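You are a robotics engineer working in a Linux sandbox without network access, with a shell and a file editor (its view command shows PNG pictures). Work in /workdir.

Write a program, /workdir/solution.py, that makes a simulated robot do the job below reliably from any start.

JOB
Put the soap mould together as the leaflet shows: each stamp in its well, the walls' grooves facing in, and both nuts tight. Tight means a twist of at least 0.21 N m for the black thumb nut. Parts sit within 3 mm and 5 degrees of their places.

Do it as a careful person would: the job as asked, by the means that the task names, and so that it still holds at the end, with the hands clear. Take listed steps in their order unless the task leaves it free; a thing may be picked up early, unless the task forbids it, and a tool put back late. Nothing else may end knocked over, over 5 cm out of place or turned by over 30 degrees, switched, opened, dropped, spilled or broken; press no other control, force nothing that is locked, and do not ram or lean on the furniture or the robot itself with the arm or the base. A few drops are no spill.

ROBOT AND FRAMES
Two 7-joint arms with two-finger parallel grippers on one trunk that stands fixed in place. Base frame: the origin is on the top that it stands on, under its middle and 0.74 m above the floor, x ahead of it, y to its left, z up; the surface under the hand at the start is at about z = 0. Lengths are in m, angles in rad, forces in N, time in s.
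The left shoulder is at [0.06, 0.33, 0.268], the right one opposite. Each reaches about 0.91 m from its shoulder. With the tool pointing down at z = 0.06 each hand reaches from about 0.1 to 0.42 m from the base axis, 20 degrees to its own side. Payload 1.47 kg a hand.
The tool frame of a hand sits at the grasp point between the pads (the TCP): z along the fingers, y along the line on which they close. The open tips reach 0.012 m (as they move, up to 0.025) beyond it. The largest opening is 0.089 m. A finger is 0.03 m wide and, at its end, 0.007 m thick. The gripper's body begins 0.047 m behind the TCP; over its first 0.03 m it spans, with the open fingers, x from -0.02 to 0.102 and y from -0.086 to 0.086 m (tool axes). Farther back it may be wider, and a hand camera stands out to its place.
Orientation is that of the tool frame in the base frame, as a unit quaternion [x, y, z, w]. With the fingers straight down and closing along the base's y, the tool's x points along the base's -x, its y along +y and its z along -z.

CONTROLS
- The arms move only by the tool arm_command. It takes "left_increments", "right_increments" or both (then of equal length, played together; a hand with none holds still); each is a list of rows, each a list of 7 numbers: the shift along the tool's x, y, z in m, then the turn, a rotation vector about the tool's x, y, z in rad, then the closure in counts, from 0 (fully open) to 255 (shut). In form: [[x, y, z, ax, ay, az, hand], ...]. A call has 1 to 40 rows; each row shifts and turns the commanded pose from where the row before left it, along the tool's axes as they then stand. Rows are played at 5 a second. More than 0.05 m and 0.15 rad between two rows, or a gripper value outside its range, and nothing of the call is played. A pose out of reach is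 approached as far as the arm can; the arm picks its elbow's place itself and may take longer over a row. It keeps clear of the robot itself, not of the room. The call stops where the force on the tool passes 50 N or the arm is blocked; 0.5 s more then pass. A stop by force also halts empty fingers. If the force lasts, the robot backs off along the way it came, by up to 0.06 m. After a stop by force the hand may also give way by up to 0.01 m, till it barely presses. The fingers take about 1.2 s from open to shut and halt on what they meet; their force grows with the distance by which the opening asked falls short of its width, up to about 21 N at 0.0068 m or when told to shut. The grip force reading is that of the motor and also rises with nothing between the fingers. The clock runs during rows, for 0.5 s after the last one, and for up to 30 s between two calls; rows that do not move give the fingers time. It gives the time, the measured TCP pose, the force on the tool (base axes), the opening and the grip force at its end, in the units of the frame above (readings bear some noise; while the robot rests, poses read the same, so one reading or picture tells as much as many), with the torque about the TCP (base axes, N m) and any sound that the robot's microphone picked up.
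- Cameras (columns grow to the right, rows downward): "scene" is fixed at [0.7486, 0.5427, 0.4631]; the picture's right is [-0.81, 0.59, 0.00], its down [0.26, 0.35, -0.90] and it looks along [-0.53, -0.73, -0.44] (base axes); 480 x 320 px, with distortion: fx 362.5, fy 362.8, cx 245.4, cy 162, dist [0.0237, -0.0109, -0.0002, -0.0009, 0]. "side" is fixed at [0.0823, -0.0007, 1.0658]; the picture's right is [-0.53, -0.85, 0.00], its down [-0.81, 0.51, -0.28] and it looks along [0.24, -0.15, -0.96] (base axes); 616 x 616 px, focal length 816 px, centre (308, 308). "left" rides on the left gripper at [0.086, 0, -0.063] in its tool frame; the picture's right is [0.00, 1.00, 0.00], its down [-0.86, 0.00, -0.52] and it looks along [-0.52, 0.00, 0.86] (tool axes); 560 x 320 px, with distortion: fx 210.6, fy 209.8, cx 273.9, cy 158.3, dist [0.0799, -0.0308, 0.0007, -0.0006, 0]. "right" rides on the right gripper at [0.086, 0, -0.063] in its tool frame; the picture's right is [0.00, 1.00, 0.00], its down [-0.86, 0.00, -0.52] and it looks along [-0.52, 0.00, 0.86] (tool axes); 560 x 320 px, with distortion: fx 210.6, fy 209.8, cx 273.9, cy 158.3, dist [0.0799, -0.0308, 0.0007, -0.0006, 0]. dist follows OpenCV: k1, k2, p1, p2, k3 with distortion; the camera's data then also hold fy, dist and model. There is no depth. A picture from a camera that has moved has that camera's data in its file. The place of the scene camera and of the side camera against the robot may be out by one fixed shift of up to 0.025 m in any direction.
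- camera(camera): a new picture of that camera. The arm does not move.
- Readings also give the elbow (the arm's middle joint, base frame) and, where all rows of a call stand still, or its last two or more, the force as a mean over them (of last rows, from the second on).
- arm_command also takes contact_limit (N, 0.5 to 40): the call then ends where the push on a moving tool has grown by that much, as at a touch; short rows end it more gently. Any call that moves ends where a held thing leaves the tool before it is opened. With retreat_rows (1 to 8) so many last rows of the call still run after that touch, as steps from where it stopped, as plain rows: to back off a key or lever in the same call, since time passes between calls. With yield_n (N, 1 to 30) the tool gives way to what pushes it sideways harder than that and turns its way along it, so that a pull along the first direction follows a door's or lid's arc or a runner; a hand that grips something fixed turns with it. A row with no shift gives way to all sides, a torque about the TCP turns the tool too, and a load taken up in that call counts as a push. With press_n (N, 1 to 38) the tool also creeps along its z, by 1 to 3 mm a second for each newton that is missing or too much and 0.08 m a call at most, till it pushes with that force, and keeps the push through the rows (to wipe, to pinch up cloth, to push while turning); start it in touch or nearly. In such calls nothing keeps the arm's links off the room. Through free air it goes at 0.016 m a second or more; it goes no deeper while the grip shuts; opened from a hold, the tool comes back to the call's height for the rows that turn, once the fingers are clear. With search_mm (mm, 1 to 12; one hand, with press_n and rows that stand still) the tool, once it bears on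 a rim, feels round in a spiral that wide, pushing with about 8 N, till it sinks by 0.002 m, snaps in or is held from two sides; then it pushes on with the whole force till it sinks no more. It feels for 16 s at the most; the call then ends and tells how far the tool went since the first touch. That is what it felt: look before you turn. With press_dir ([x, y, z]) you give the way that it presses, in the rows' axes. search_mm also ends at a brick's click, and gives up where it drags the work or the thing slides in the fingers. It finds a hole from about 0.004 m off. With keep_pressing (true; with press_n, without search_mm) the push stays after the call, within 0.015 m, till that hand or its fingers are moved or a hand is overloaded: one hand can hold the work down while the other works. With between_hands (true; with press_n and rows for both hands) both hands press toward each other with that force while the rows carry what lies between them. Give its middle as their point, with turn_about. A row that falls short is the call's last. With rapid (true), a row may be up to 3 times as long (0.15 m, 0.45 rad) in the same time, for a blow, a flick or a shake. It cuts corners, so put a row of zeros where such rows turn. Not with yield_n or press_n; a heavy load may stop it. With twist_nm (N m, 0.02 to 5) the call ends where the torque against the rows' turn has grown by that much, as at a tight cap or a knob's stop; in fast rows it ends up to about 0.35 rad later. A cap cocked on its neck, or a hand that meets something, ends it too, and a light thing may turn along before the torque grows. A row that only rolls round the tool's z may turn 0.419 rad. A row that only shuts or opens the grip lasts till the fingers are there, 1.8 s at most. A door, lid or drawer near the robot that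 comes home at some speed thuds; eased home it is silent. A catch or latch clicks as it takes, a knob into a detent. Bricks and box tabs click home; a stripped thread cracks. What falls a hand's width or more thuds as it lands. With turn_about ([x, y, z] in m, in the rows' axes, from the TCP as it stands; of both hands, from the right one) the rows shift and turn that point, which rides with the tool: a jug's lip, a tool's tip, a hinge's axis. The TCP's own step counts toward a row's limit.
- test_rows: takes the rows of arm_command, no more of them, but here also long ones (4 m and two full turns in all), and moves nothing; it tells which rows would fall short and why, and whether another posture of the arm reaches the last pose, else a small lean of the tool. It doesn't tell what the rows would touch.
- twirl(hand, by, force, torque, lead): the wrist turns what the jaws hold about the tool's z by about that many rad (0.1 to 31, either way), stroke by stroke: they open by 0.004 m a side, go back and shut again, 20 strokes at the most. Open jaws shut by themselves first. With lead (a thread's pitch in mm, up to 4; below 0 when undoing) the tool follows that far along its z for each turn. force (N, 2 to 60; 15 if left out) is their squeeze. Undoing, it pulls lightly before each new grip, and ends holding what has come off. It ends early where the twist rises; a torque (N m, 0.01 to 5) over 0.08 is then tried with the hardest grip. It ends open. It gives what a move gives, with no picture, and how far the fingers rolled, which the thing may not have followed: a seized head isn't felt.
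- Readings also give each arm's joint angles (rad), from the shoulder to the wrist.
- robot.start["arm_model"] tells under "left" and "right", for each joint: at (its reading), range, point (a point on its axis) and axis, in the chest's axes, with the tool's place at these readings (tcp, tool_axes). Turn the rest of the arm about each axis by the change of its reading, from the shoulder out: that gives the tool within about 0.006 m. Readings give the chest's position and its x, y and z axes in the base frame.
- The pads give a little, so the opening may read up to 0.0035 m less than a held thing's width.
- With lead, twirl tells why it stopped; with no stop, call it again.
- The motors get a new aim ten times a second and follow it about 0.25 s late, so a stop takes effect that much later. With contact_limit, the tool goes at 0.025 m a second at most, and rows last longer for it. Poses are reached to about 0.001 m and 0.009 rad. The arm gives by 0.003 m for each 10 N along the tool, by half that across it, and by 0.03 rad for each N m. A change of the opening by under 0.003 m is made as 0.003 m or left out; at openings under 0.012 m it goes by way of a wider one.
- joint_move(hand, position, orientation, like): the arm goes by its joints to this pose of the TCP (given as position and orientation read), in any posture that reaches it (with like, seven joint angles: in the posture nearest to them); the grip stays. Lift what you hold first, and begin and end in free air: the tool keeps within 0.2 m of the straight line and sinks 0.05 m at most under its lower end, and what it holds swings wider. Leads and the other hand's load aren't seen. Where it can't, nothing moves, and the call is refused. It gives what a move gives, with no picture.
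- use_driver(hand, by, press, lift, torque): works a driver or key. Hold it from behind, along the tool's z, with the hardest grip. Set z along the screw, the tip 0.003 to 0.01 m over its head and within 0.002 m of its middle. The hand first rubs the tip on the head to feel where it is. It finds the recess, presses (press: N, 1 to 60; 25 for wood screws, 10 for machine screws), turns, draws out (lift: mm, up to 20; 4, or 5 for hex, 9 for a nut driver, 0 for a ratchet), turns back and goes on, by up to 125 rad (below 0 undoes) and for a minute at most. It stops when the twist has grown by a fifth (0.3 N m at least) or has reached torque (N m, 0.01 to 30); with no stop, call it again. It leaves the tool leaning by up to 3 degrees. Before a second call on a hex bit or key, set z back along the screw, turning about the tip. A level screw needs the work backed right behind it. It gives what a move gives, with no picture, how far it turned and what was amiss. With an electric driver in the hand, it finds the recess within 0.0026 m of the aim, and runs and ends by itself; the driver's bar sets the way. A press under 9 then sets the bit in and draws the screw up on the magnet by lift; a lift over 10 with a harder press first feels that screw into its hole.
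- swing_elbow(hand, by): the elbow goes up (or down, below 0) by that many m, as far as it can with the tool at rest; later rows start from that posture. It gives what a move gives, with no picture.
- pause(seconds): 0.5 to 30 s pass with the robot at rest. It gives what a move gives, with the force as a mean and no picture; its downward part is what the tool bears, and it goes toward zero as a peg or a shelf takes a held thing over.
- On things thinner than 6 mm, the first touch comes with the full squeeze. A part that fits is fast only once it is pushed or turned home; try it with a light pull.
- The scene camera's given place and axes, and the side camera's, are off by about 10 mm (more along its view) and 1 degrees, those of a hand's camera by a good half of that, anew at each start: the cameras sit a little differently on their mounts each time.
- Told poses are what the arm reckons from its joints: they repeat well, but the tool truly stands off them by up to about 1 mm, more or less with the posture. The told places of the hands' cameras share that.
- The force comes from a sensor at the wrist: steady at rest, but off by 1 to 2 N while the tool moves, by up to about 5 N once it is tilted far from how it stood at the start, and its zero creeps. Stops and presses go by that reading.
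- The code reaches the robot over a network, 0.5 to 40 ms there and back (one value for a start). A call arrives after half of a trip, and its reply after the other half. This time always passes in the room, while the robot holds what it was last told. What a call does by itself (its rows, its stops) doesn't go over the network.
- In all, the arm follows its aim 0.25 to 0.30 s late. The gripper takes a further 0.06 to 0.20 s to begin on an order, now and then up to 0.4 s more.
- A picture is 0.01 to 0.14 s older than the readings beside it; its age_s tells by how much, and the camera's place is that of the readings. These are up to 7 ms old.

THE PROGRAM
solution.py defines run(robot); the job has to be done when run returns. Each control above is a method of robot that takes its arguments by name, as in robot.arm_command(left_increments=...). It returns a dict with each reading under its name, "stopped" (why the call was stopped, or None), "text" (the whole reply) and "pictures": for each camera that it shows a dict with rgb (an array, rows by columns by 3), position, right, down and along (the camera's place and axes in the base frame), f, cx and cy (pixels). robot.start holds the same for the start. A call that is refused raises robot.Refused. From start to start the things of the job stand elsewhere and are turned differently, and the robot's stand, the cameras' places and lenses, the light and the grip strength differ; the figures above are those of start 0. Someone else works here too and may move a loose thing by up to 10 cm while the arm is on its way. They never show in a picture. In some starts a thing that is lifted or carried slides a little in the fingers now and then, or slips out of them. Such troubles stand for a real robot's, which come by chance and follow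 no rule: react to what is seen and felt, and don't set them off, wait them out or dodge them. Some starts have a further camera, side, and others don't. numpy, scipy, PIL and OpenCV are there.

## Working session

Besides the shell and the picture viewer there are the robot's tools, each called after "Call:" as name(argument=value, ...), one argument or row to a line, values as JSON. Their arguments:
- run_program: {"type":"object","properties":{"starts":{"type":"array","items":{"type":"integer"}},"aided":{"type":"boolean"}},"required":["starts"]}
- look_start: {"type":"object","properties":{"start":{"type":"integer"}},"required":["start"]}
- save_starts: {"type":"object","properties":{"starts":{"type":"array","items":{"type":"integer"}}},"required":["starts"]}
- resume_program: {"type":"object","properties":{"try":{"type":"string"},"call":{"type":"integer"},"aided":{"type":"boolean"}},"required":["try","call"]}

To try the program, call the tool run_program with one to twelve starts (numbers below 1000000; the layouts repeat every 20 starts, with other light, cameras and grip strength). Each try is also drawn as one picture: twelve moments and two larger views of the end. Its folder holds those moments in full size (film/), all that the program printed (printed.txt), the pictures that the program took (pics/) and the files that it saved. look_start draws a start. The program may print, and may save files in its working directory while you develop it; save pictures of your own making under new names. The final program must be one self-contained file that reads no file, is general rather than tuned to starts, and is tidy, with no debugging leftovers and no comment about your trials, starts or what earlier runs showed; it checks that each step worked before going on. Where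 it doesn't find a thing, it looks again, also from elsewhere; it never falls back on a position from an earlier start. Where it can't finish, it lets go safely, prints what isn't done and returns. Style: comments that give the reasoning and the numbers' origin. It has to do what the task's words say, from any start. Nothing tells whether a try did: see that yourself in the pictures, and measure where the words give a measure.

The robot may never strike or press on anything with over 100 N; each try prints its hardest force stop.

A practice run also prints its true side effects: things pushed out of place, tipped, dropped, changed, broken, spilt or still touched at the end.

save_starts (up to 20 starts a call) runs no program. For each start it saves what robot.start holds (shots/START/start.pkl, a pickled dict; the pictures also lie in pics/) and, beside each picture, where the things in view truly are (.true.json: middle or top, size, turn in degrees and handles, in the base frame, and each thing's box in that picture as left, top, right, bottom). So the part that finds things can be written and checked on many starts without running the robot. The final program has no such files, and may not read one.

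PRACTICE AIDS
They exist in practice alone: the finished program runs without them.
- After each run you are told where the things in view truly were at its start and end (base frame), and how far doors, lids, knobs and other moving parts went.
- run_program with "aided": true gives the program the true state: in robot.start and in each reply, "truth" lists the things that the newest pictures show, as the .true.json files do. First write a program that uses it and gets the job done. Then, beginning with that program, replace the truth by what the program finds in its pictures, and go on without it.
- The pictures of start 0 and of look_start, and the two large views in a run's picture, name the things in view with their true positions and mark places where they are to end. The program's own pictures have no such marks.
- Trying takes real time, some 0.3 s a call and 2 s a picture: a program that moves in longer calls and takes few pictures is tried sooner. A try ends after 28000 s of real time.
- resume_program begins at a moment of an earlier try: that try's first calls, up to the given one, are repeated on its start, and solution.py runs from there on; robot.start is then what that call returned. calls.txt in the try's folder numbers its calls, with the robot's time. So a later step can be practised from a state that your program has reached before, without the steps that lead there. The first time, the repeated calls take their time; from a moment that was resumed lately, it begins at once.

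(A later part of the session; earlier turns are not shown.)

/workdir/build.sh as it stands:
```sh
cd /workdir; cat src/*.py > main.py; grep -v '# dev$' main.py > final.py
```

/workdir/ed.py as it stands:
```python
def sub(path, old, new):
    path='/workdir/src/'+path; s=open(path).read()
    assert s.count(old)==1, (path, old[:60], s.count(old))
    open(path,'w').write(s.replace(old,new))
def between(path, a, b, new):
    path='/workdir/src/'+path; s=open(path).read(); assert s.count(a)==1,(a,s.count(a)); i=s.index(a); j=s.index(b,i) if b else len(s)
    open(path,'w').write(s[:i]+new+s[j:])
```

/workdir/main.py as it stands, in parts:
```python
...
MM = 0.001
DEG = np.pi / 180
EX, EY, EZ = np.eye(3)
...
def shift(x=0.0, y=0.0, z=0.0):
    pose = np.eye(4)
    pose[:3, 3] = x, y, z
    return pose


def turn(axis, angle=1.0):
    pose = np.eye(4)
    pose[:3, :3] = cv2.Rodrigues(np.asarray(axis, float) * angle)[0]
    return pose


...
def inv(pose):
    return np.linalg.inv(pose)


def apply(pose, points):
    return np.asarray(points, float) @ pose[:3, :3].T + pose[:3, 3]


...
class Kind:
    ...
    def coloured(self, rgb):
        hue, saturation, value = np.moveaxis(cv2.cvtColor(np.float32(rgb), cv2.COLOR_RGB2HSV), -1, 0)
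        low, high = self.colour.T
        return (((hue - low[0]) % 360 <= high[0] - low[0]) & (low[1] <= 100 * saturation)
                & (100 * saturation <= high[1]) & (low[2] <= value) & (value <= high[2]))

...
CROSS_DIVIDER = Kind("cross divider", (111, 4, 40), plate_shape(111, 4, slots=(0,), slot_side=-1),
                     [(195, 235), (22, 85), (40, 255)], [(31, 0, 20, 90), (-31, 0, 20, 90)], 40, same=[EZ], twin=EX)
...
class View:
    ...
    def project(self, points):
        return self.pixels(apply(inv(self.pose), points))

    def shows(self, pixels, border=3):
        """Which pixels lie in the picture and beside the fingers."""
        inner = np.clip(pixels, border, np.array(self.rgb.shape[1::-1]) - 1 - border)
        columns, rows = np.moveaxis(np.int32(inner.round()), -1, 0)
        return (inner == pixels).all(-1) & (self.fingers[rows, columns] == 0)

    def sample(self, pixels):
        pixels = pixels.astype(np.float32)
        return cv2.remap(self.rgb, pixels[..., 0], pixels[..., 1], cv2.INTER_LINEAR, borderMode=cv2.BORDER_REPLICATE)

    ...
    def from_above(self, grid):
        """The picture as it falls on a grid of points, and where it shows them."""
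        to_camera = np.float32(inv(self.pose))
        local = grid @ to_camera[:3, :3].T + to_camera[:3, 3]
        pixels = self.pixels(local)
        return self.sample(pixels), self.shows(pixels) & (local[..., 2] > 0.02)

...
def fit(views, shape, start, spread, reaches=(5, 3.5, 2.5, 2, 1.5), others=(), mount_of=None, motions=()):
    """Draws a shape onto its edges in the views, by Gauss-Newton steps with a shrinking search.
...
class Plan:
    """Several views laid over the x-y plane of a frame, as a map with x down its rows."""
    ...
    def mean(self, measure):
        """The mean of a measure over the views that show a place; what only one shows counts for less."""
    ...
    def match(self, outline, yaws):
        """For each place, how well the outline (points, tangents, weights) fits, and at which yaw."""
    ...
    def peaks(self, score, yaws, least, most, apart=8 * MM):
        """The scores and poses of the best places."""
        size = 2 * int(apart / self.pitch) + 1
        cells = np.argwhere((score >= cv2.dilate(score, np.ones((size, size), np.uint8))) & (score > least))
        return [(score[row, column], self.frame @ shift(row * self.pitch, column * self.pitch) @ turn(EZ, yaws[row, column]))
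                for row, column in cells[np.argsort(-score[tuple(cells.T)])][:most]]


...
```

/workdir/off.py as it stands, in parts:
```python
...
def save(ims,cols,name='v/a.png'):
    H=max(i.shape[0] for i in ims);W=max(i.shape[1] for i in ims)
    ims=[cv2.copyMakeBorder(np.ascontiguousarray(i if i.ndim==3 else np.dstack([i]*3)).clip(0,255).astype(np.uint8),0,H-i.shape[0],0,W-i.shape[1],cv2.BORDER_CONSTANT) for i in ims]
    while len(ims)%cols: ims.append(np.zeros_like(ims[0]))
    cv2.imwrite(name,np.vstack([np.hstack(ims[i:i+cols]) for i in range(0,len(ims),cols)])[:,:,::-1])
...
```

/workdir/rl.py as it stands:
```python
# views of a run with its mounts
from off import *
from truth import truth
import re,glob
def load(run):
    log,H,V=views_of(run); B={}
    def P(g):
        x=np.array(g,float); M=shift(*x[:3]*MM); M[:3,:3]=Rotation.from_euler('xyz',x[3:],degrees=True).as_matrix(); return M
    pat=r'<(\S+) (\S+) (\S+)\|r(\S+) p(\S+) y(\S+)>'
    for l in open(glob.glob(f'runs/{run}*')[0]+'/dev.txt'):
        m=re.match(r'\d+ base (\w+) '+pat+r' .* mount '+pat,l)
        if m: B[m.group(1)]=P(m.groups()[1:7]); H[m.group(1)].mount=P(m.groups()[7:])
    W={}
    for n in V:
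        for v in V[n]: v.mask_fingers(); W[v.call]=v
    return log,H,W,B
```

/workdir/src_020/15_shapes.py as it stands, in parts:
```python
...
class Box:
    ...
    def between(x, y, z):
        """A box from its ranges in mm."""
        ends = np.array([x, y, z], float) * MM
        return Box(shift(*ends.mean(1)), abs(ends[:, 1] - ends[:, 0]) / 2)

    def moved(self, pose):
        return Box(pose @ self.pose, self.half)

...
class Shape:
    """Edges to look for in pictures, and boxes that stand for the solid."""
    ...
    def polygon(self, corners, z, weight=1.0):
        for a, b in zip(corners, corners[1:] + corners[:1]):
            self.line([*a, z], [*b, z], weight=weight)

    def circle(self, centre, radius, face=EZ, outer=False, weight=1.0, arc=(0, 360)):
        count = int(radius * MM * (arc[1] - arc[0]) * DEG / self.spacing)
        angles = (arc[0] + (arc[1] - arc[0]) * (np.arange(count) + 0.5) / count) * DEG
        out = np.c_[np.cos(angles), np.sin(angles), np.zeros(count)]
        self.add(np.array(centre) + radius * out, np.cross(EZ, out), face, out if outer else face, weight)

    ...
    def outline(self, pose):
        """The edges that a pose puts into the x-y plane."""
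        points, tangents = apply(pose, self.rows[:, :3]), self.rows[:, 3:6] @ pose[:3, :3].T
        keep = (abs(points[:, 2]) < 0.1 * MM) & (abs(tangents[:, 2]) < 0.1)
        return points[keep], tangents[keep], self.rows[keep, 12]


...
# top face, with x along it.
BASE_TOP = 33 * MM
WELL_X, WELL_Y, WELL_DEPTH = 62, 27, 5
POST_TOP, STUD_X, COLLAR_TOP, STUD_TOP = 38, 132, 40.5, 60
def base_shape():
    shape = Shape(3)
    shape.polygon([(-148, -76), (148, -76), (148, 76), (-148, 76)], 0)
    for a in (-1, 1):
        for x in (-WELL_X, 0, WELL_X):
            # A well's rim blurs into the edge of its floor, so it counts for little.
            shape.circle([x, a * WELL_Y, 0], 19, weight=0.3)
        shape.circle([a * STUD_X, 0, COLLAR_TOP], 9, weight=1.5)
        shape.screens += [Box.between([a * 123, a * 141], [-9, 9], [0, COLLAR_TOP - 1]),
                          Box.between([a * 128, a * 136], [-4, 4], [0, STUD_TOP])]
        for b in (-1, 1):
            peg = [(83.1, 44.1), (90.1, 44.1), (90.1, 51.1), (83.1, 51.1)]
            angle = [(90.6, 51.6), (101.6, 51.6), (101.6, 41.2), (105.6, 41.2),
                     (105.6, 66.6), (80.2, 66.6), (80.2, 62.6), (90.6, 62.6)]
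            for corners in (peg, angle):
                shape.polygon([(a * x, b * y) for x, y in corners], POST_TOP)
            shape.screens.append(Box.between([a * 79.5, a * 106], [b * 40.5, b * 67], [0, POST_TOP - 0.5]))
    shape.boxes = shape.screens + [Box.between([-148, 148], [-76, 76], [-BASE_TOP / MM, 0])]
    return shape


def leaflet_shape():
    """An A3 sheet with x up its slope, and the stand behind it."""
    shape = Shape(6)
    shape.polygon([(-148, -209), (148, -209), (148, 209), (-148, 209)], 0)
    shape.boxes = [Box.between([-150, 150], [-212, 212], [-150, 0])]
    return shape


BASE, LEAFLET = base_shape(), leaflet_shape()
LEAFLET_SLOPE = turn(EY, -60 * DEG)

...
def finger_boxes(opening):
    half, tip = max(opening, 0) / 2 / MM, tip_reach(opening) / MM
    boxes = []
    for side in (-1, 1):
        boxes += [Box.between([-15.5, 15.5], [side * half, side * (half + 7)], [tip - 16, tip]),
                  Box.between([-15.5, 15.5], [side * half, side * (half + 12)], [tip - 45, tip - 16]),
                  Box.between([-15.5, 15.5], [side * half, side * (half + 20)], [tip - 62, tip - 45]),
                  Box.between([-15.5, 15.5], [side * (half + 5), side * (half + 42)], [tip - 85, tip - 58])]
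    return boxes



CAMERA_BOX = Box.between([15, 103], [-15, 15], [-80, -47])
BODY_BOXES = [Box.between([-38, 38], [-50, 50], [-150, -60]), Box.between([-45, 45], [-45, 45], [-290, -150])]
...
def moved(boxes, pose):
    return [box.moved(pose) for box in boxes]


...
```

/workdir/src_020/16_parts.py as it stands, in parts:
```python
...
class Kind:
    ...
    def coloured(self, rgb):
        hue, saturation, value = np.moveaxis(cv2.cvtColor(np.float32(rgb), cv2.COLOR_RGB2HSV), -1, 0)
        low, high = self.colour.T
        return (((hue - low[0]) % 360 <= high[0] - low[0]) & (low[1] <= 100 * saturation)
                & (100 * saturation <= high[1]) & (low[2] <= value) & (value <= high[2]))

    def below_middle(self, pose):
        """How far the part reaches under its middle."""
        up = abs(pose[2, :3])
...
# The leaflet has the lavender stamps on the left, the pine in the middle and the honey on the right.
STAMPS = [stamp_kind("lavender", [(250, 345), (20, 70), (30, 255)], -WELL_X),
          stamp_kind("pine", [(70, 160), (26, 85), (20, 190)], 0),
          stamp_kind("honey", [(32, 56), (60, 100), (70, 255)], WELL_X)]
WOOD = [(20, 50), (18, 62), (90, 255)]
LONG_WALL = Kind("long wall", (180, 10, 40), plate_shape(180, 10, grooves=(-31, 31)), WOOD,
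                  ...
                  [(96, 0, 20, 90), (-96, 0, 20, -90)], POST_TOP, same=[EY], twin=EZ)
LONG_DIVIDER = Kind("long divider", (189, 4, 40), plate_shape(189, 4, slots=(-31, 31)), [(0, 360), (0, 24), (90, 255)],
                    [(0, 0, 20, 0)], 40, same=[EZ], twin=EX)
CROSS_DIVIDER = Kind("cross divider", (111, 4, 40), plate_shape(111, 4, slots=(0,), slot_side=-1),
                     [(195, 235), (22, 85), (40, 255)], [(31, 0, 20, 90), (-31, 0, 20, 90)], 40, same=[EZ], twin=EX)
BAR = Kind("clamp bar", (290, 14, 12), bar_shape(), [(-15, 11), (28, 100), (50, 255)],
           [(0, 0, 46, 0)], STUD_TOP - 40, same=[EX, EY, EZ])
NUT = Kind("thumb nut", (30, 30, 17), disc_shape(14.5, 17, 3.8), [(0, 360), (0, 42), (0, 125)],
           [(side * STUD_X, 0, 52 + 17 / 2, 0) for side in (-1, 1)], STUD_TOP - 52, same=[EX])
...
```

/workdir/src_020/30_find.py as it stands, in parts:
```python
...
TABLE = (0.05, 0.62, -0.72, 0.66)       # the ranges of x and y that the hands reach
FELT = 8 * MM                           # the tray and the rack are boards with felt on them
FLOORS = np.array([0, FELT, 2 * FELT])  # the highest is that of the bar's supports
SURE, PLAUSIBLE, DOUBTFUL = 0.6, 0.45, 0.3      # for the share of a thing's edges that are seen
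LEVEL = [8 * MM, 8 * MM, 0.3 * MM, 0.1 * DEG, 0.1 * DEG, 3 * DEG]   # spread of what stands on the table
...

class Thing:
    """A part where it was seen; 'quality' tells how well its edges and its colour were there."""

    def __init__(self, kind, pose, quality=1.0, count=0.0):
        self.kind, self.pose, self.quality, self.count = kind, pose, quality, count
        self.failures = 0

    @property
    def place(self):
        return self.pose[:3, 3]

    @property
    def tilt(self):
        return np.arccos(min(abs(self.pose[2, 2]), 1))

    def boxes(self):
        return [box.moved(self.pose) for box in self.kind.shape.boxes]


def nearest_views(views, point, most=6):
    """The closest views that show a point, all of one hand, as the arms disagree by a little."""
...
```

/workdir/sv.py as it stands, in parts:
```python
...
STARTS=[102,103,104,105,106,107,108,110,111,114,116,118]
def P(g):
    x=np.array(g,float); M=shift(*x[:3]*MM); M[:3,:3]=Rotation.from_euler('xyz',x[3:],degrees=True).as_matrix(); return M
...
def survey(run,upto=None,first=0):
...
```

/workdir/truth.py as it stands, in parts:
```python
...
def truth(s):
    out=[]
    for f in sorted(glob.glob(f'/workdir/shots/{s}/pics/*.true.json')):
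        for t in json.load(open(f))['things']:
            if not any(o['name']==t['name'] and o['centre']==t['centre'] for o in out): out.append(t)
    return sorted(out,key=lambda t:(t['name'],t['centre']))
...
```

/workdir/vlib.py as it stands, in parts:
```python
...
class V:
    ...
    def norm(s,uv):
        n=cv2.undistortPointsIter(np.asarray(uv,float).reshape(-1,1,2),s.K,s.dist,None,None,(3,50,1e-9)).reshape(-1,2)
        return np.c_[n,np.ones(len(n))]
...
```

View /workdir/v/a.png

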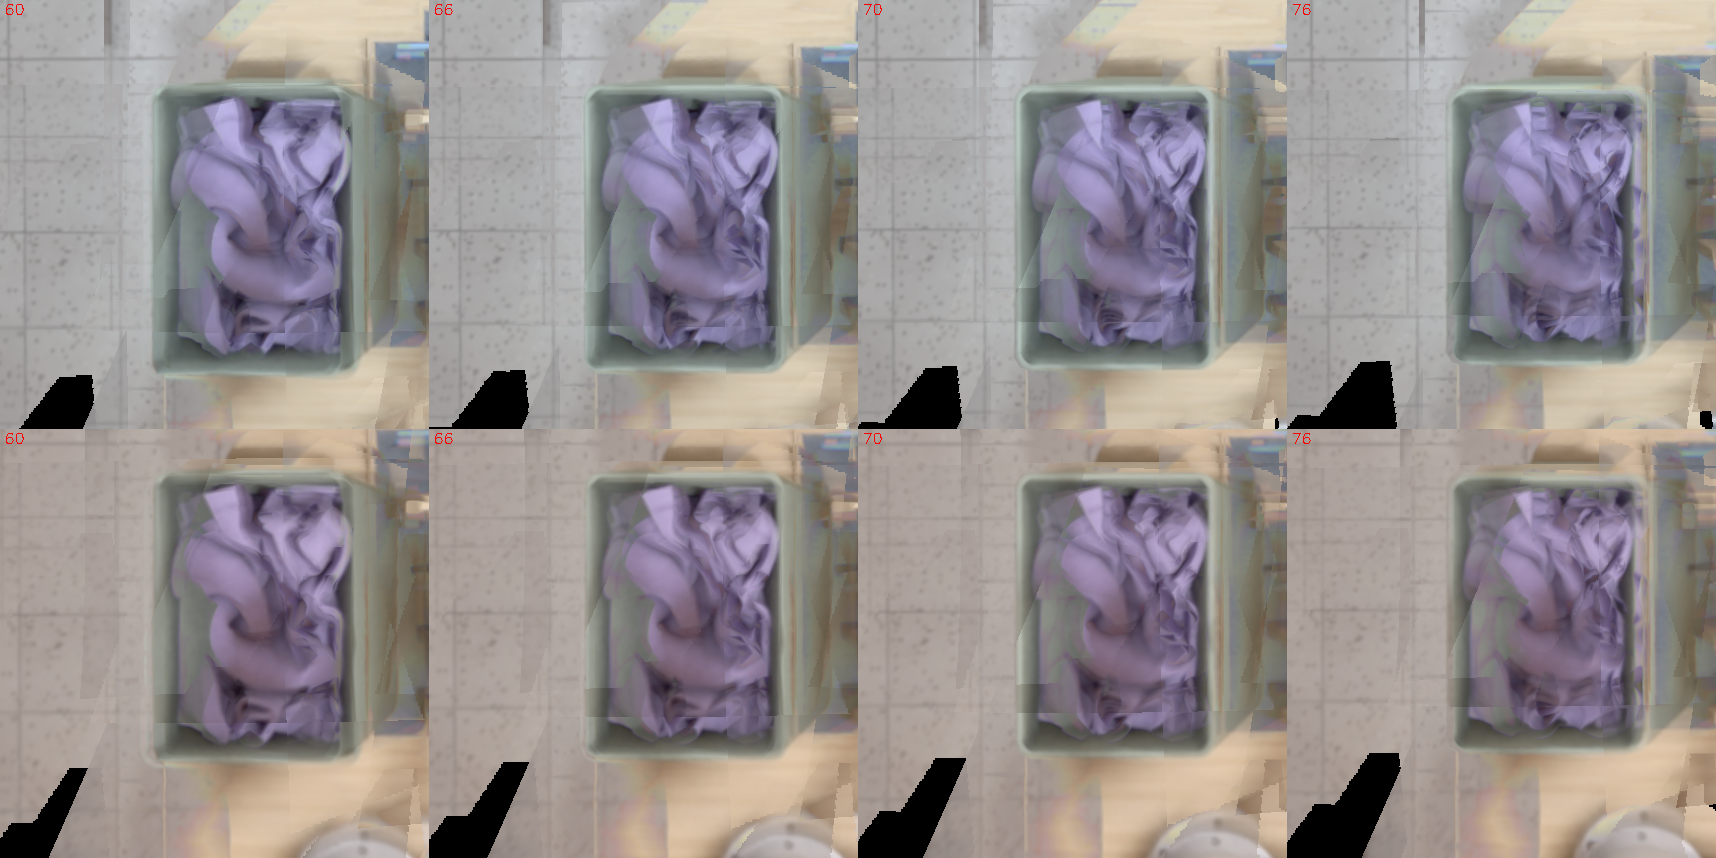

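```bash
cd /workdir && export OMP_NUM_THREADS=1 OPENBLAS_NUM_THREADS=1 && python - <<'EOF'
from ed import *
sub('15_shapes.py','''    def circle(self, centre''','''    def rectangle(self, x, y, z, length, width):
        self.polygon([(x + a * length / 2, y + b * width / 2) for a, b in ((-1, -1), (1, -1), (1, 1), (-1, 1))], z)

    def circle(self, centre''')
sub('15_shapes.py','''    shape.polygon([(-148, -76), (148, -76), (148, 76), (-148, 76)], 0)
''','''    shape.rectangle(0, 0, 0, 296, 152)
''')
sub('15_shapes.py','''    shape.polygon([(-148, -209), (148, -209), (148, 209), (-148, 209)], 0)
''','''    shape.rectangle(0, 0, 0, 296, 418)
''')
sub('15_shapes.py','''BASE, LEAFLET = base_shape(), leaflet_shape()
''','''def board_shape(length, width, pegs, peg_size, peg_top):
    """The rack or the tray, about the middle of its felt, with the pegs that parts stand between or lie on."""
    shape = Shape(3)
    shape.rectangle(0, 0, 0, length, width)
    shape.boxes = [Box.between([-length / 2 - 4, length / 2 + 4], [-width / 2 - 4, width / 2 + 4], [-FELT / MM, 0])]
    for x, y in pegs:
        shape.rectangle(x, y, peg_top, *peg_size)
        shape.boxes.append(Box(shift(x * MM, y * MM), np.r_[np.divide(peg_size, 2), peg_top] * MM))
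    return shape


def bin_shape():
    """The bin of cloths, about the middle of its rim. Their folds pass for stamps and nuts."""
    shape = Shape(3)
    shape.rectangle(0, 0, 0, 198, 138)
    shape.rectangle(0, 0, 0, 190, 130)
    shape.boxes = [Box.between([-101, 101], [-71, 71], [-BIN_TOP / MM, 5])]
    return shape


BASE, LEAFLET, BIN = base_shape(), leaflet_shape(), bin_shape()
RACK_ROWS = ((98, 6, 105), (98, 6, 29), (46, 9, 99), (46, 9, 29), (-6, 6, 71), (-58, 9, 67), (-110, 9, 67))
RACK = board_shape(260, 250, [(x + a * half, b * y) for x, half, y in RACK_ROWS for a in (-1, 1) for b in (-1, 1)], (6, 12), 12)
TRAY = board_shape(290, 180, [(-70, -64), (70, -64)], (10, 40), 8)
''')
sub('15_shapes.py','''BASE_TOP = 33 * MM
''','''BASE_TOP, FELT, BIN_TOP = 33 * MM, 8 * MM, 70 * MM
''')
sub('15_shapes.py','''        boxes += [Box.between([-15.5, 15.5], [side * half, side * (half + 7)], [tip - 16, tip]),
''','''        boxes += [Box.between([-15.5, 15.5], [side * half, side * (half + 7)], [tip - 16, tip]),
                  Box.between([-8, 8], [side * half, side * (half + 14)], [tip - 45, tip - 7.5]),     # a rib on its back
''')
sub('15_shapes.py','''    return boxes



CAMERA''','''    return boxes


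CAMERA''')
sub('30_find.py','''FELT = 8 * MM                           # the tray and the rack are boards with felt on them
''','')
sub('30_find.py','''class Thing:''','''def find_fixture(views, shape, height):
    """The boxes of something that stands on the table with its outline at a height, if it is to be seen."""
    plan = Plan(views, shift(z=height), TABLE, 3 * MM)
    starts = plan.peaks(*plan.match(shape.outline(np.eye(4)), np.arange(0, 180, 2) * DEG), 0.15, 3)
    fits = [fit(nearest_views(views, pose[:3, 3]), shape, pose @ turn(EZ, half), LEVEL)
            for _, pose in starts for half in (0, np.pi)]
    best = max(fits, key=lambda found: found.support, default=None)
    dev("fixture", [round(s[0], 2) for s in starts], [round(f.support, 2) for f in fits], best and best.pose)  # dev
    return moved(shape.boxes, best.pose) if best and best.support > DOUBTFUL else []


class Thing:''')
# colours
sub('16_parts.py','''        hue, saturation, value = np.moveaxis(cv2.cvtColor(np.float32(rgb), cv2.COLOR_RGB2HSV), -1, 0)
        low, high = self.colour.T
        return (((hue - low[0]) % 360 <= high[0] - low[0]) & (low[1] <= 100 * saturation)
                & (100 * saturation <= high[1]) & (low[2] <= value) & (value <= high[2]))
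''','''        hue, saturation, value = np.moveaxis(cv2.cvtColor(np.float32(rgb), cv2.COLOR_RGB2HSV), -1, 0)
        # In the dark, grain and a colour cast make anything look saturated, so there it counts for less.
        saturation = 100 * saturation * value / (value + 30)
        low, high = self.colour.T
        return (((hue - low[0]) % 360 <= high[0] - low[0]) & (low[1] <= saturation)
                & (saturation <= high[1]) & (low[2] <= value) & (value <= high[2]))
''')
sub('16_parts.py','[(250, 345), (20, 70), (30, 255)]','[(245, 345), (13, 50), (30, 255)]')
sub('16_parts.py','[(70, 160), (26, 85), (20, 190)]','[(70, 160), (19, 55), (20, 190)]')
sub('16_parts.py','[(32, 56), (60, 100), (70, 255)]','[(31, 58), (45, 100), (55, 255)]')
sub('16_parts.py','[(20, 50), (18, 62), (90, 255)]','[(18, 50), (14, 58), (55, 255)]')
sub('16_parts.py','[(0, 360), (0, 24), (90, 255)]','[(0, 360), (0, 36), (75, 255)]')
sub('16_parts.py','[(195, 235), (22, 85), (40, 255)]','[(195, 235), (11, 60), (40, 255)]')
sub('16_parts.py','[(-15, 11), (28, 100), (50, 255)]','[(-15, 11), (24, 100), (50, 255)]')
sub('16_parts.py','[(0, 360), (0, 42), (0, 125)]','[(0, 360), (0, 30), (0, 130)]')
EOF
sh build.sh; cat > t14.py <<'EOF'
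from sv import *
import sys
for s in (STARTS if len(sys.argv)<2 else map(int,sys.argv[1:])):
    V,B,L=survey(f'020_start{s}'); print(s); t=time.time()
    for shape,h in ((RACK,FELT),(TRAY,FELT),(BIN,BIN_TOP)): find_fixture(V,shape,h)
    print(round(time.time()-t,1))
EOF
python t14.py | sed 's/np.float64//g'
```

```text
102
 fixture [(0.72), (0.61), (0.4)] [(0.64), (0.5), (0.31), (0.33), (0.22), (0.2)] <326.0 193.5 8.3|r0.1 p0.1 y-1.0>
 fixture [(0.66), (0.54), (0.5)] [(0.69), (0.63), (0.38), (0.38), (0.3), (0.29)] <350.2 -381.3 8.4|r0.0 p0.0 y0.0>
 fixture [(0.79), (0.42), (0.37)] [(0.53), (0.52), (0.35), (0.35), (0.31), (0.31)] <309.7 416.3 71.0|r0.1 p-0.0 y0.3>
2.1
103
 fixture [(0.74), (0.55), (0.51)] [(0.63), (0.49), (0.38), (0.41), (0.46), (0.48)] <290.6 344.8 7.5|r-0.1 p-0.0 y0.2>
 fixture [(0.59), (0.59), (0.54)] [(0.71), (0.63), (0.48), (0.43), (0.44), (0.45)] <300.1 -231.6 8.2|r0.1 p-0.1 y0.2>
 fixture [(0.64), (0.45), (0.42)] [(0.82), (0.82), (0.62), (0.62), (0.54), (0.54)] <260.4 569.6 69.9|r-0.0 p0.0 y-179.5>
1.9
104
 fixture [(0.73), (0.57), (0.46)] [(0.66), (0.5), (0.32), (0.33), (0.29), (0.31)] <340.3 195.3 7.6|r-0.0 p-0.0 y0.1>
 fixture [(0.76), (0.58), (0.49)] [(0.8), (0.69), (0.47), (0.48), (0.44), (0.44)] <349.7 -382.2 8.4|r0.2 p0.0 y0.0>
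 fixture [(0.79), (0.46), (0.42)] [(0.67), (0.67), (0.46), (0.46), (0.44), (0.44)] <310.6 419.9 69.7|r-0.1 p-0.0 y-179.9>
2.0
105
 fixture [(0.73), (0.45), (0.45)] [(0.64), (0.5), (0.26), (0.27), (0.37), (0.35)] <339.6 295.5 8.4|r0.1 p0.1 y0.1>
 fixture [(0.71), (0.6), (0.56)] [(0.74), (0.67), (0.44), (0.44), (0.41), (0.41)] <350.3 -281.3 8.2|r0.0 p0.0 y0.2>
 fixture [(0.74), (0.51), (0.39)] [(0.61), (0.61), (0.38), (0.38), (0.37), (0.37)] <309.7 515.9 70.5|r0.1 p0.0 y0.1>
1.9
106
 fixture [(0.7), (0.43), (0.39)] [(0.67), (0.52), (0.37), (0.36), (0.31), (0.33)] <340.5 294.8 7.6|r-0.2 p-0.1 y-0.1>
 fixture [(0.72), (0.56), (0.49)] [(0.74), (0.66), (0.45), (0.45), (0.52), (0.51)] <351.0 -282.8 7.9|r-0.1 p-0.1 y0.0>
 fixture [(0.71), (0.46), (0.42)] [(0.55), (0.55), (0.37), (0.36), (0.37), (0.37)] <310.7 515.6 70.1|r0.0 p-0.0 y-0.1>
2.2
107
 fixture [(0.78), (0.61), (0.45)] [(0.65), (0.47), (0.42), (0.37), (0.38), (0.34)] <339.5 194.9 8.3|r-0.1 p0.0 y0.1>
 fixture [(0.67), (0.53), (0.52)] [(0.7), (0.62), (0.44), (0.43), (0.39), (0.38)] <349.7 -382.5 8.3|r0.1 p0.1 y-0.1>
 fixture [(0.78), (0.38), (0.36)] [(0.67), (0.67), (0.32), (0.32), (0.31), (0.31)] <309.6 419.4 70.0|r-0.1 p-0.1 y-179.9>
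2.2
108
 fixture [(0.67), (0.48), (0.45)] [(0.65), (0.51), (0.46), (0.46), (0.48), (0.45)] <299.3 342.9 7.6|r-0.1 p0.1 y-1.0>
 fixture [(0.66), (0.65), (0.59)] [(0.74), (0.65), (0.51), (0.45), (0.41), (0.42)] <300.5 -231.8 7.6|r-0.0 p-0.1 y0.2>
 fixture [(0.65), (0.4), (0.39)] [(0.63), (0.64), (0.4), (0.4), (0.45), (0.45)] <259.7 565.4 69.8|r0.0 p0.0 y-179.9>
2.1
110
 fixture [(0.73), (0.46), (0.43)] [(0.68), (0.54), (0.39), (0.36), (0.43), (0.39)] <297.8 302.1 8.0|r-0.2 p0.1 y0.4>
 fixture [(0.69), (0.65), (0.53)] [(0.68), (0.62), (0.49), (0.51), (0.44), (0.45)] <299.6 -282.1 8.3|r-0.2 p-0.0 y-0.1>
 fixture [(0.67), (0.49), (0.42)] [(0.73), (0.73), (0.47), (0.47), (0.36), (0.36)] <260.1 519.5 69.8|r-0.0 p0.0 y0.1>
2.2
111
 fixture [(0.77), (0.6), (0.53)] [(0.64), (0.49), (0.4), (0.43), (0.39), (0.41)] <289.8 245.2 8.4|r-0.1 p-0.0 y-0.0>
 fixture [(0.73), (0.65), (0.59)] [(0.75), (0.67), (0.46), (0.48), (0.46), (0.47)] <300.7 -331.6 8.0|r-0.1 p-0.0 y0.0>
 fixture [(0.68), (0.56), (0.41)] [(0.66), (0.66), (0.51), (0.51), (0.3), (0.3)] <260.1 469.7 70.1|r0.2 p0.1 y0.1>
2.1
114
 fixture [(0.69), (0.55), (0.39)] [(0.6), (0.44), (0.34), (0.33), (0.35), (0.36)] <340.5 194.6 8.1|r-0.1 p-0.1 y-0.2>
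 fixture [(0.75), (0.51), (0.5)] [(0.76), (0.64), (0.36), (0.37), (0.44), (0.41)] <350.3 -381.9 8.1|r0.1 p-0.1 y0.3>
 fixture [(0.76), (0.35), (0.35)] [(0.65), (0.65), (0.35), (0.34), (0.44), (0.44)] <310.6 419.6 70.1|r-0.0 p0.0 y-0.1>
3.2
116
 fixture [(0.77), (0.58), (0.51)] [(0.72), (0.52), (0.44), (0.41), (0.42), (0.39)] <302.0 248.7 7.8|r-0.0 p-0.0 y1.4>
 fixture [(0.64), (0.54), (0.54)] [(0.75), (0.66), (0.33), (0.33), (0.37), (0.38)] <300.4 -331.9 7.9|r0.0 p-0.1 y0.0>
 fixture [(0.68), (0.55), (0.36)] [(0.7), (0.7), (0.48), (0.49), (0.28), (0.28)] <260.4 469.4 69.8|r-0.2 p-0.0 y-179.9>
2.2
118
 fixture [(0.74), (0.56), (0.51)] [(0.71), (0.54), (0.46), (0.44), (0.43), (0.44)] <289.9 245.3 8.1|r-0.0 p0.1 y-0.0>
 fixture [(0.65), (0.53), (0.51)] [(0.78), (0.7), (0.48), (0.48), (0.54), (0.53)] <299.8 -331.7 8.5|r0.0 p-0.0 y-0.1>
 fixture [(0.72), (0.37), (0.36)] [(0.67), (0.67), (0.39), (0.39), (0.39), (0.39)] <260.1 469.8 69.8|r0.2 p0.0 y-0.1>
2.2
```

```bash
cd /workdir && export OMP_NUM_THREADS=1 OPENBLAS_NUM_THREADS=1 && sed -i 's/best and best.support > DOUBTFUL else \[\]/best and best.support > PLAUSIBLE else []/' src/30_find.py && sh build.sh && cat > mot.py <<'EOF'
# crops of the stamps' upper faces at the first measure of each pick
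from sv import *
import sys
def crops(run):
    d=glob.glob(f'runs/{run}*')[0]; items=[]
    for l in open(d+'/dev.txt'):
        m=re.match(r'(\d+)   measure ([a-z]+ stamp) .* -> '+pat+r' (\S+)',l)
        if m: items.append((int(m.group(1)),m.group(2),P(m.groups()[2:8]),float(m.group(9))))
    V,B,L=survey(run,upto=max(i[0] for i in items)); out=[]; last=-99
    for c,name,pose,q in items:
        if c-last>12 and q>0.66 and pose[2,2]>0.8:
            vs=[v for v in V if v.call<=c][-2:]; out.append((run,c,name,pose,vs))
        last=c
    return out
if __name__=='__main__':
    data=[]
    for s in STARTS: data+=crops(f'020_start{s}')
    for d in data:
        for v in d[4]: v.raw=None
    pickle.dump(data,open('/tmp/mot.pkl','wb'))
    t=np.arange(-20,20.1,0.5)*MM; x,y=np.meshgrid(t,t,indexing='ij'); out=[]
    for run,c,name,pose,vs in data:
        g=np.float32(apply(pose,np.stack([x,y,0*x+6.5*MM],-1)))
        ims=[v.from_above(g)[0] for v in vs]; out.append(np.hstack([im*170/np.percentile(im.max(-1)[20:60,20:60],80) for im in ims]))
    save(out,10); print(len(out))
EOF
python mot.py
```

```text
73
```

View /workdir/v/a.png

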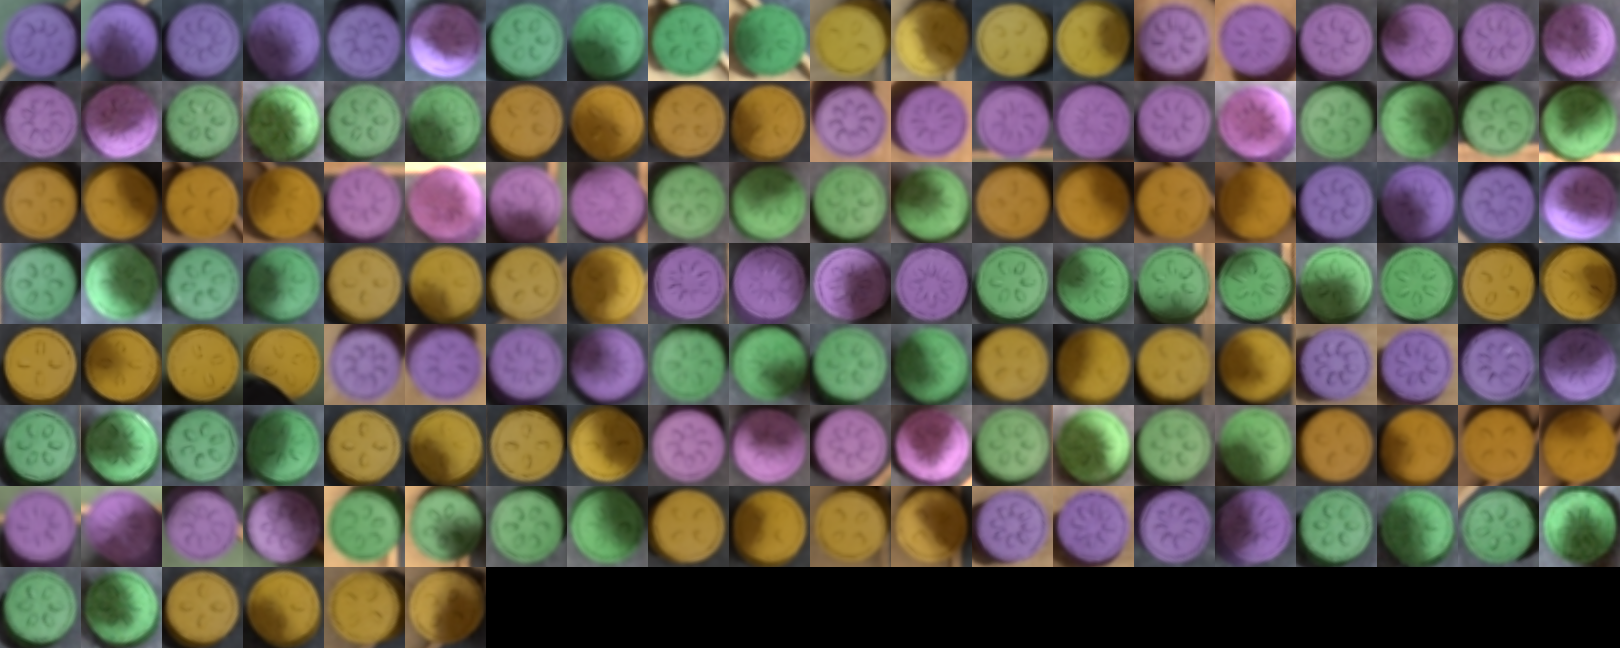

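```bash
cd /workdir && export OMP_NUM_THREADS=1 OPENBLAS_NUM_THREADS=1 && cat > mot2.py <<'EOF'
from sv import *
data=pickle.load(open('/tmp/mot.pkl','rb'))
def relief(v,pose,n,z=6.5*MM):
    # polar
    r=np.arange(5,12.1,1)*MM; a=np.arange(96)*2*np.pi/96
    g=np.float32(apply(pose,np.stack([r[:,None]*np.cos(a),r[:,None]*np.sin(a),np.full((len(r),96),z)],-1)))
    im,seen=v.from_above(g); im=np.log(im.mean(-1)+5)
    F=abs(np.fft.rfft(im,axis=1))/96*2
    t=np.arange(-14,14.1,0.5)*MM; x,y=np.meshgrid(t,t,indexing='ij'); g=np.float32(apply(pose,np.stack([x,y,0*x+z],-1)))
    im,seen=v.from_above(g); im=np.log(im.mean(-1)+5); b=cv2.GaussianBlur(im,(0,0),1.2)
    hat=cv2.morphologyEx(b,cv2.MORPH_BLACKHAT,cv2.getStructuringElement(cv2.MORPH_ELLIPSE,(9,9)))
    m=np.hypot(x,y)<12*MM
    return 100*np.sqrt((F[:,6:20]**2).sum(1).mean()/2), 100*np.percentile(hat[m],92)
res={}
for run,c,name,pose,vs in data:
    r=np.array([relief(v,pose,0) for v in vs]); res.setdefault((run[-3:],name[:3]),[]).append(r.max(0))
for k,v in res.items(): print(k,np.array(v).T.round(1).tolist())
# negatives: white paper / plain plastic of the cross divider
print('neg')
for s in STARTS:
    d=glob.glob(f'runs/020_start{s}*')[0]
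    V,B,L=survey(f'020_start{s}'); T=truth(s%20); out=[]
    for t in T:
        if t['name']=='cross divider':
            p=shift(*t['centre'])@turn(EZ,t['yaw']*DEG)
            for v in V:
                for side in (-1,1):
                    f=p@shift(0.02,0,0.004)@turn(EX,side*np.pi/2); e=apply(inv(f),v.pose[:3,3])
                    if e[2]>0.4*np.linalg.norm(e) and np.linalg.norm(e)<0.36 and v.shows(v.project(f[None,:3,3]),30)[0] and CROSS_DIVIDER.coloured(v.sample(v.project(f[None,:3,3])[None])).all(): out.append(relief(v,f,0,2*MM))
    print(s,np.array(sorted(out)).T.round(1).tolist())
EOF
python mot2.py
```

```text
('102', 'lav') [[3.0, 2.700000047683716, 2.9000000953674316], [6.300000190734863, 5.599999904632568, 5.800000190734863]]
('102', 'pin') [[3.9000000953674316, 3.200000047683716], [7.599999904632568, 6.300000190734863]]
('102', 'hon') [[2.4000000953674316, 1.600000023841858], [2.700000047683716, 4.300000190734863]]
('103', 'lav') [[4.0, 3.0999999046325684], [6.900000095367432, 6.400000095367432]]
('104', 'lav') [[3.200000047683716, 3.299999952316284], [6.300000190734863, 6.0]]
('104', 'pin') [[4.300000190734863, 4.599999904632568], [8.0, 8.399999618530273]]
('104', 'hon') [[2.200000047683716, 2.200000047683716], [4.300000190734863, 4.900000095367432]]
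('105', 'lav') [[4.099999904632568, 2.4000000953674316, 2.9000000953674316], [8.0, 4.5, 5.800000190734863]]
('105', 'pin') [[3.700000047683716, 4.099999904632568], [6.800000190734863, 7.5]]
('105', 'hon') [[1.7999999523162842, 2.0999999046325684], [5.0, 5.199999809265137]]
('106', 'lav') [[2.4000000953674316, 2.0], [4.300000190734863, 2.700000047683716]]
('106', 'pin') [[3.0999999046325684, 3.5], [5.699999809265137, 5.599999904632568]]
('106', 'hon') [[1.2000000476837158, 1.399999976158142], [3.5999999046325684, 3.5999999046325684]]
('107', 'lav') [[3.4000000953674316, 3.0999999046325684], [7.099999904632568, 6.5]]
('107', 'pin') [[4.599999904632568, 4.800000190734863], [8.5, 8.800000190734863]]
('107', 'hon') [[2.0, 1.899999976158142], [5.5, 5.400000095367432]]
('108', 'lav') [[3.799999952316284, 3.200000047683716], [7.400000095367432, 5.300000190734863]]
('108', 'pin') [[4.199999809265137, 4.5, 3.700000047683716], [8.300000190734863, 7.099999904632568, 6.5]]
('108', 'hon') [[2.799999952316284, 2.9000000953674316, 3.700000047683716], [5.900000095367432, 6.199999809265137, 3.4000000953674316]]
('110', 'lav') [[3.299999952316284, 2.4000000953674316], [6.300000190734863, 4.800000190734863]]
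('110', 'pin') [[3.0999999046325684, 3.0999999046325684], [5.199999809265137, 5.699999809265137]]
('110', 'hon') [[1.5, 1.5], [4.199999809265137, 3.9000000953674316]]
('111', 'lav') [[5.0, 4.5], [9.899999618530273, 7.900000095367432]]
('111', 'pin') [[5.300000190734863, 5.199999809265137], [10.399999618530273, 11.0]]
('111', 'hon') [[3.0999999046325684, 2.5999999046325684], [8.600000381469727, 6.599999904632568]]
('114', 'lav') [[2.799999952316284, 2.5999999046325684], [5.900000095367432, 5.199999809265137]]
('114', 'pin') [[4.0, 4.0], [6.5, 7.5]]
('114', 'hon') [[1.7000000476837158, 1.899999976158142], [4.599999904632568, 4.800000190734863]]
('116', 'lav') [[2.700000047683716, 3.0], [4.400000095367432, 4.300000190734863]]
('116', 'pin') [[4.199999809265137, 4.099999904632568], [5.599999904632568, 7.599999904632568]]
('116', 'hon') [[1.600000023841858, 2.200000047683716], [4.300000190734863, 4.0]]
('118', 'lav') [[3.700000047683716, 3.700000047683716], [8.0, 7.400000095367432]]
('118', 'pin') [[4.699999809265137, 4.400000095367432, 4.300000190734863], [10.0, 9.0, 8.5]]
('118', 'hon') [[2.0999999046325684, 2.0999999046325684], [5.699999809265137, 3.9000000953674316]]
neg
102 [[0.699999988079071, 0.800000011920929], [0.5, 0.8999999761581421]]
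103 []
104 [[0.30000001192092896], [0.10000000149011612]]
105 [[0.4000000059604645, 0.4000000059604645], [0.10000000149011612, 0.10000000149011612]]
106 [[0.6000000238418579, 1.0], [0.30000001192092896, 0.800000011920929]]
107 [[0.4000000059604645], [0.20000000298023224]]
108 []
110 []
111 []
114 [[0.699999988079071, 0.699999988079071, 0.800000011920929], [0.8999999761581421, 0.8999999761581421, 0.699999988079071]]
116 []
118 []
```

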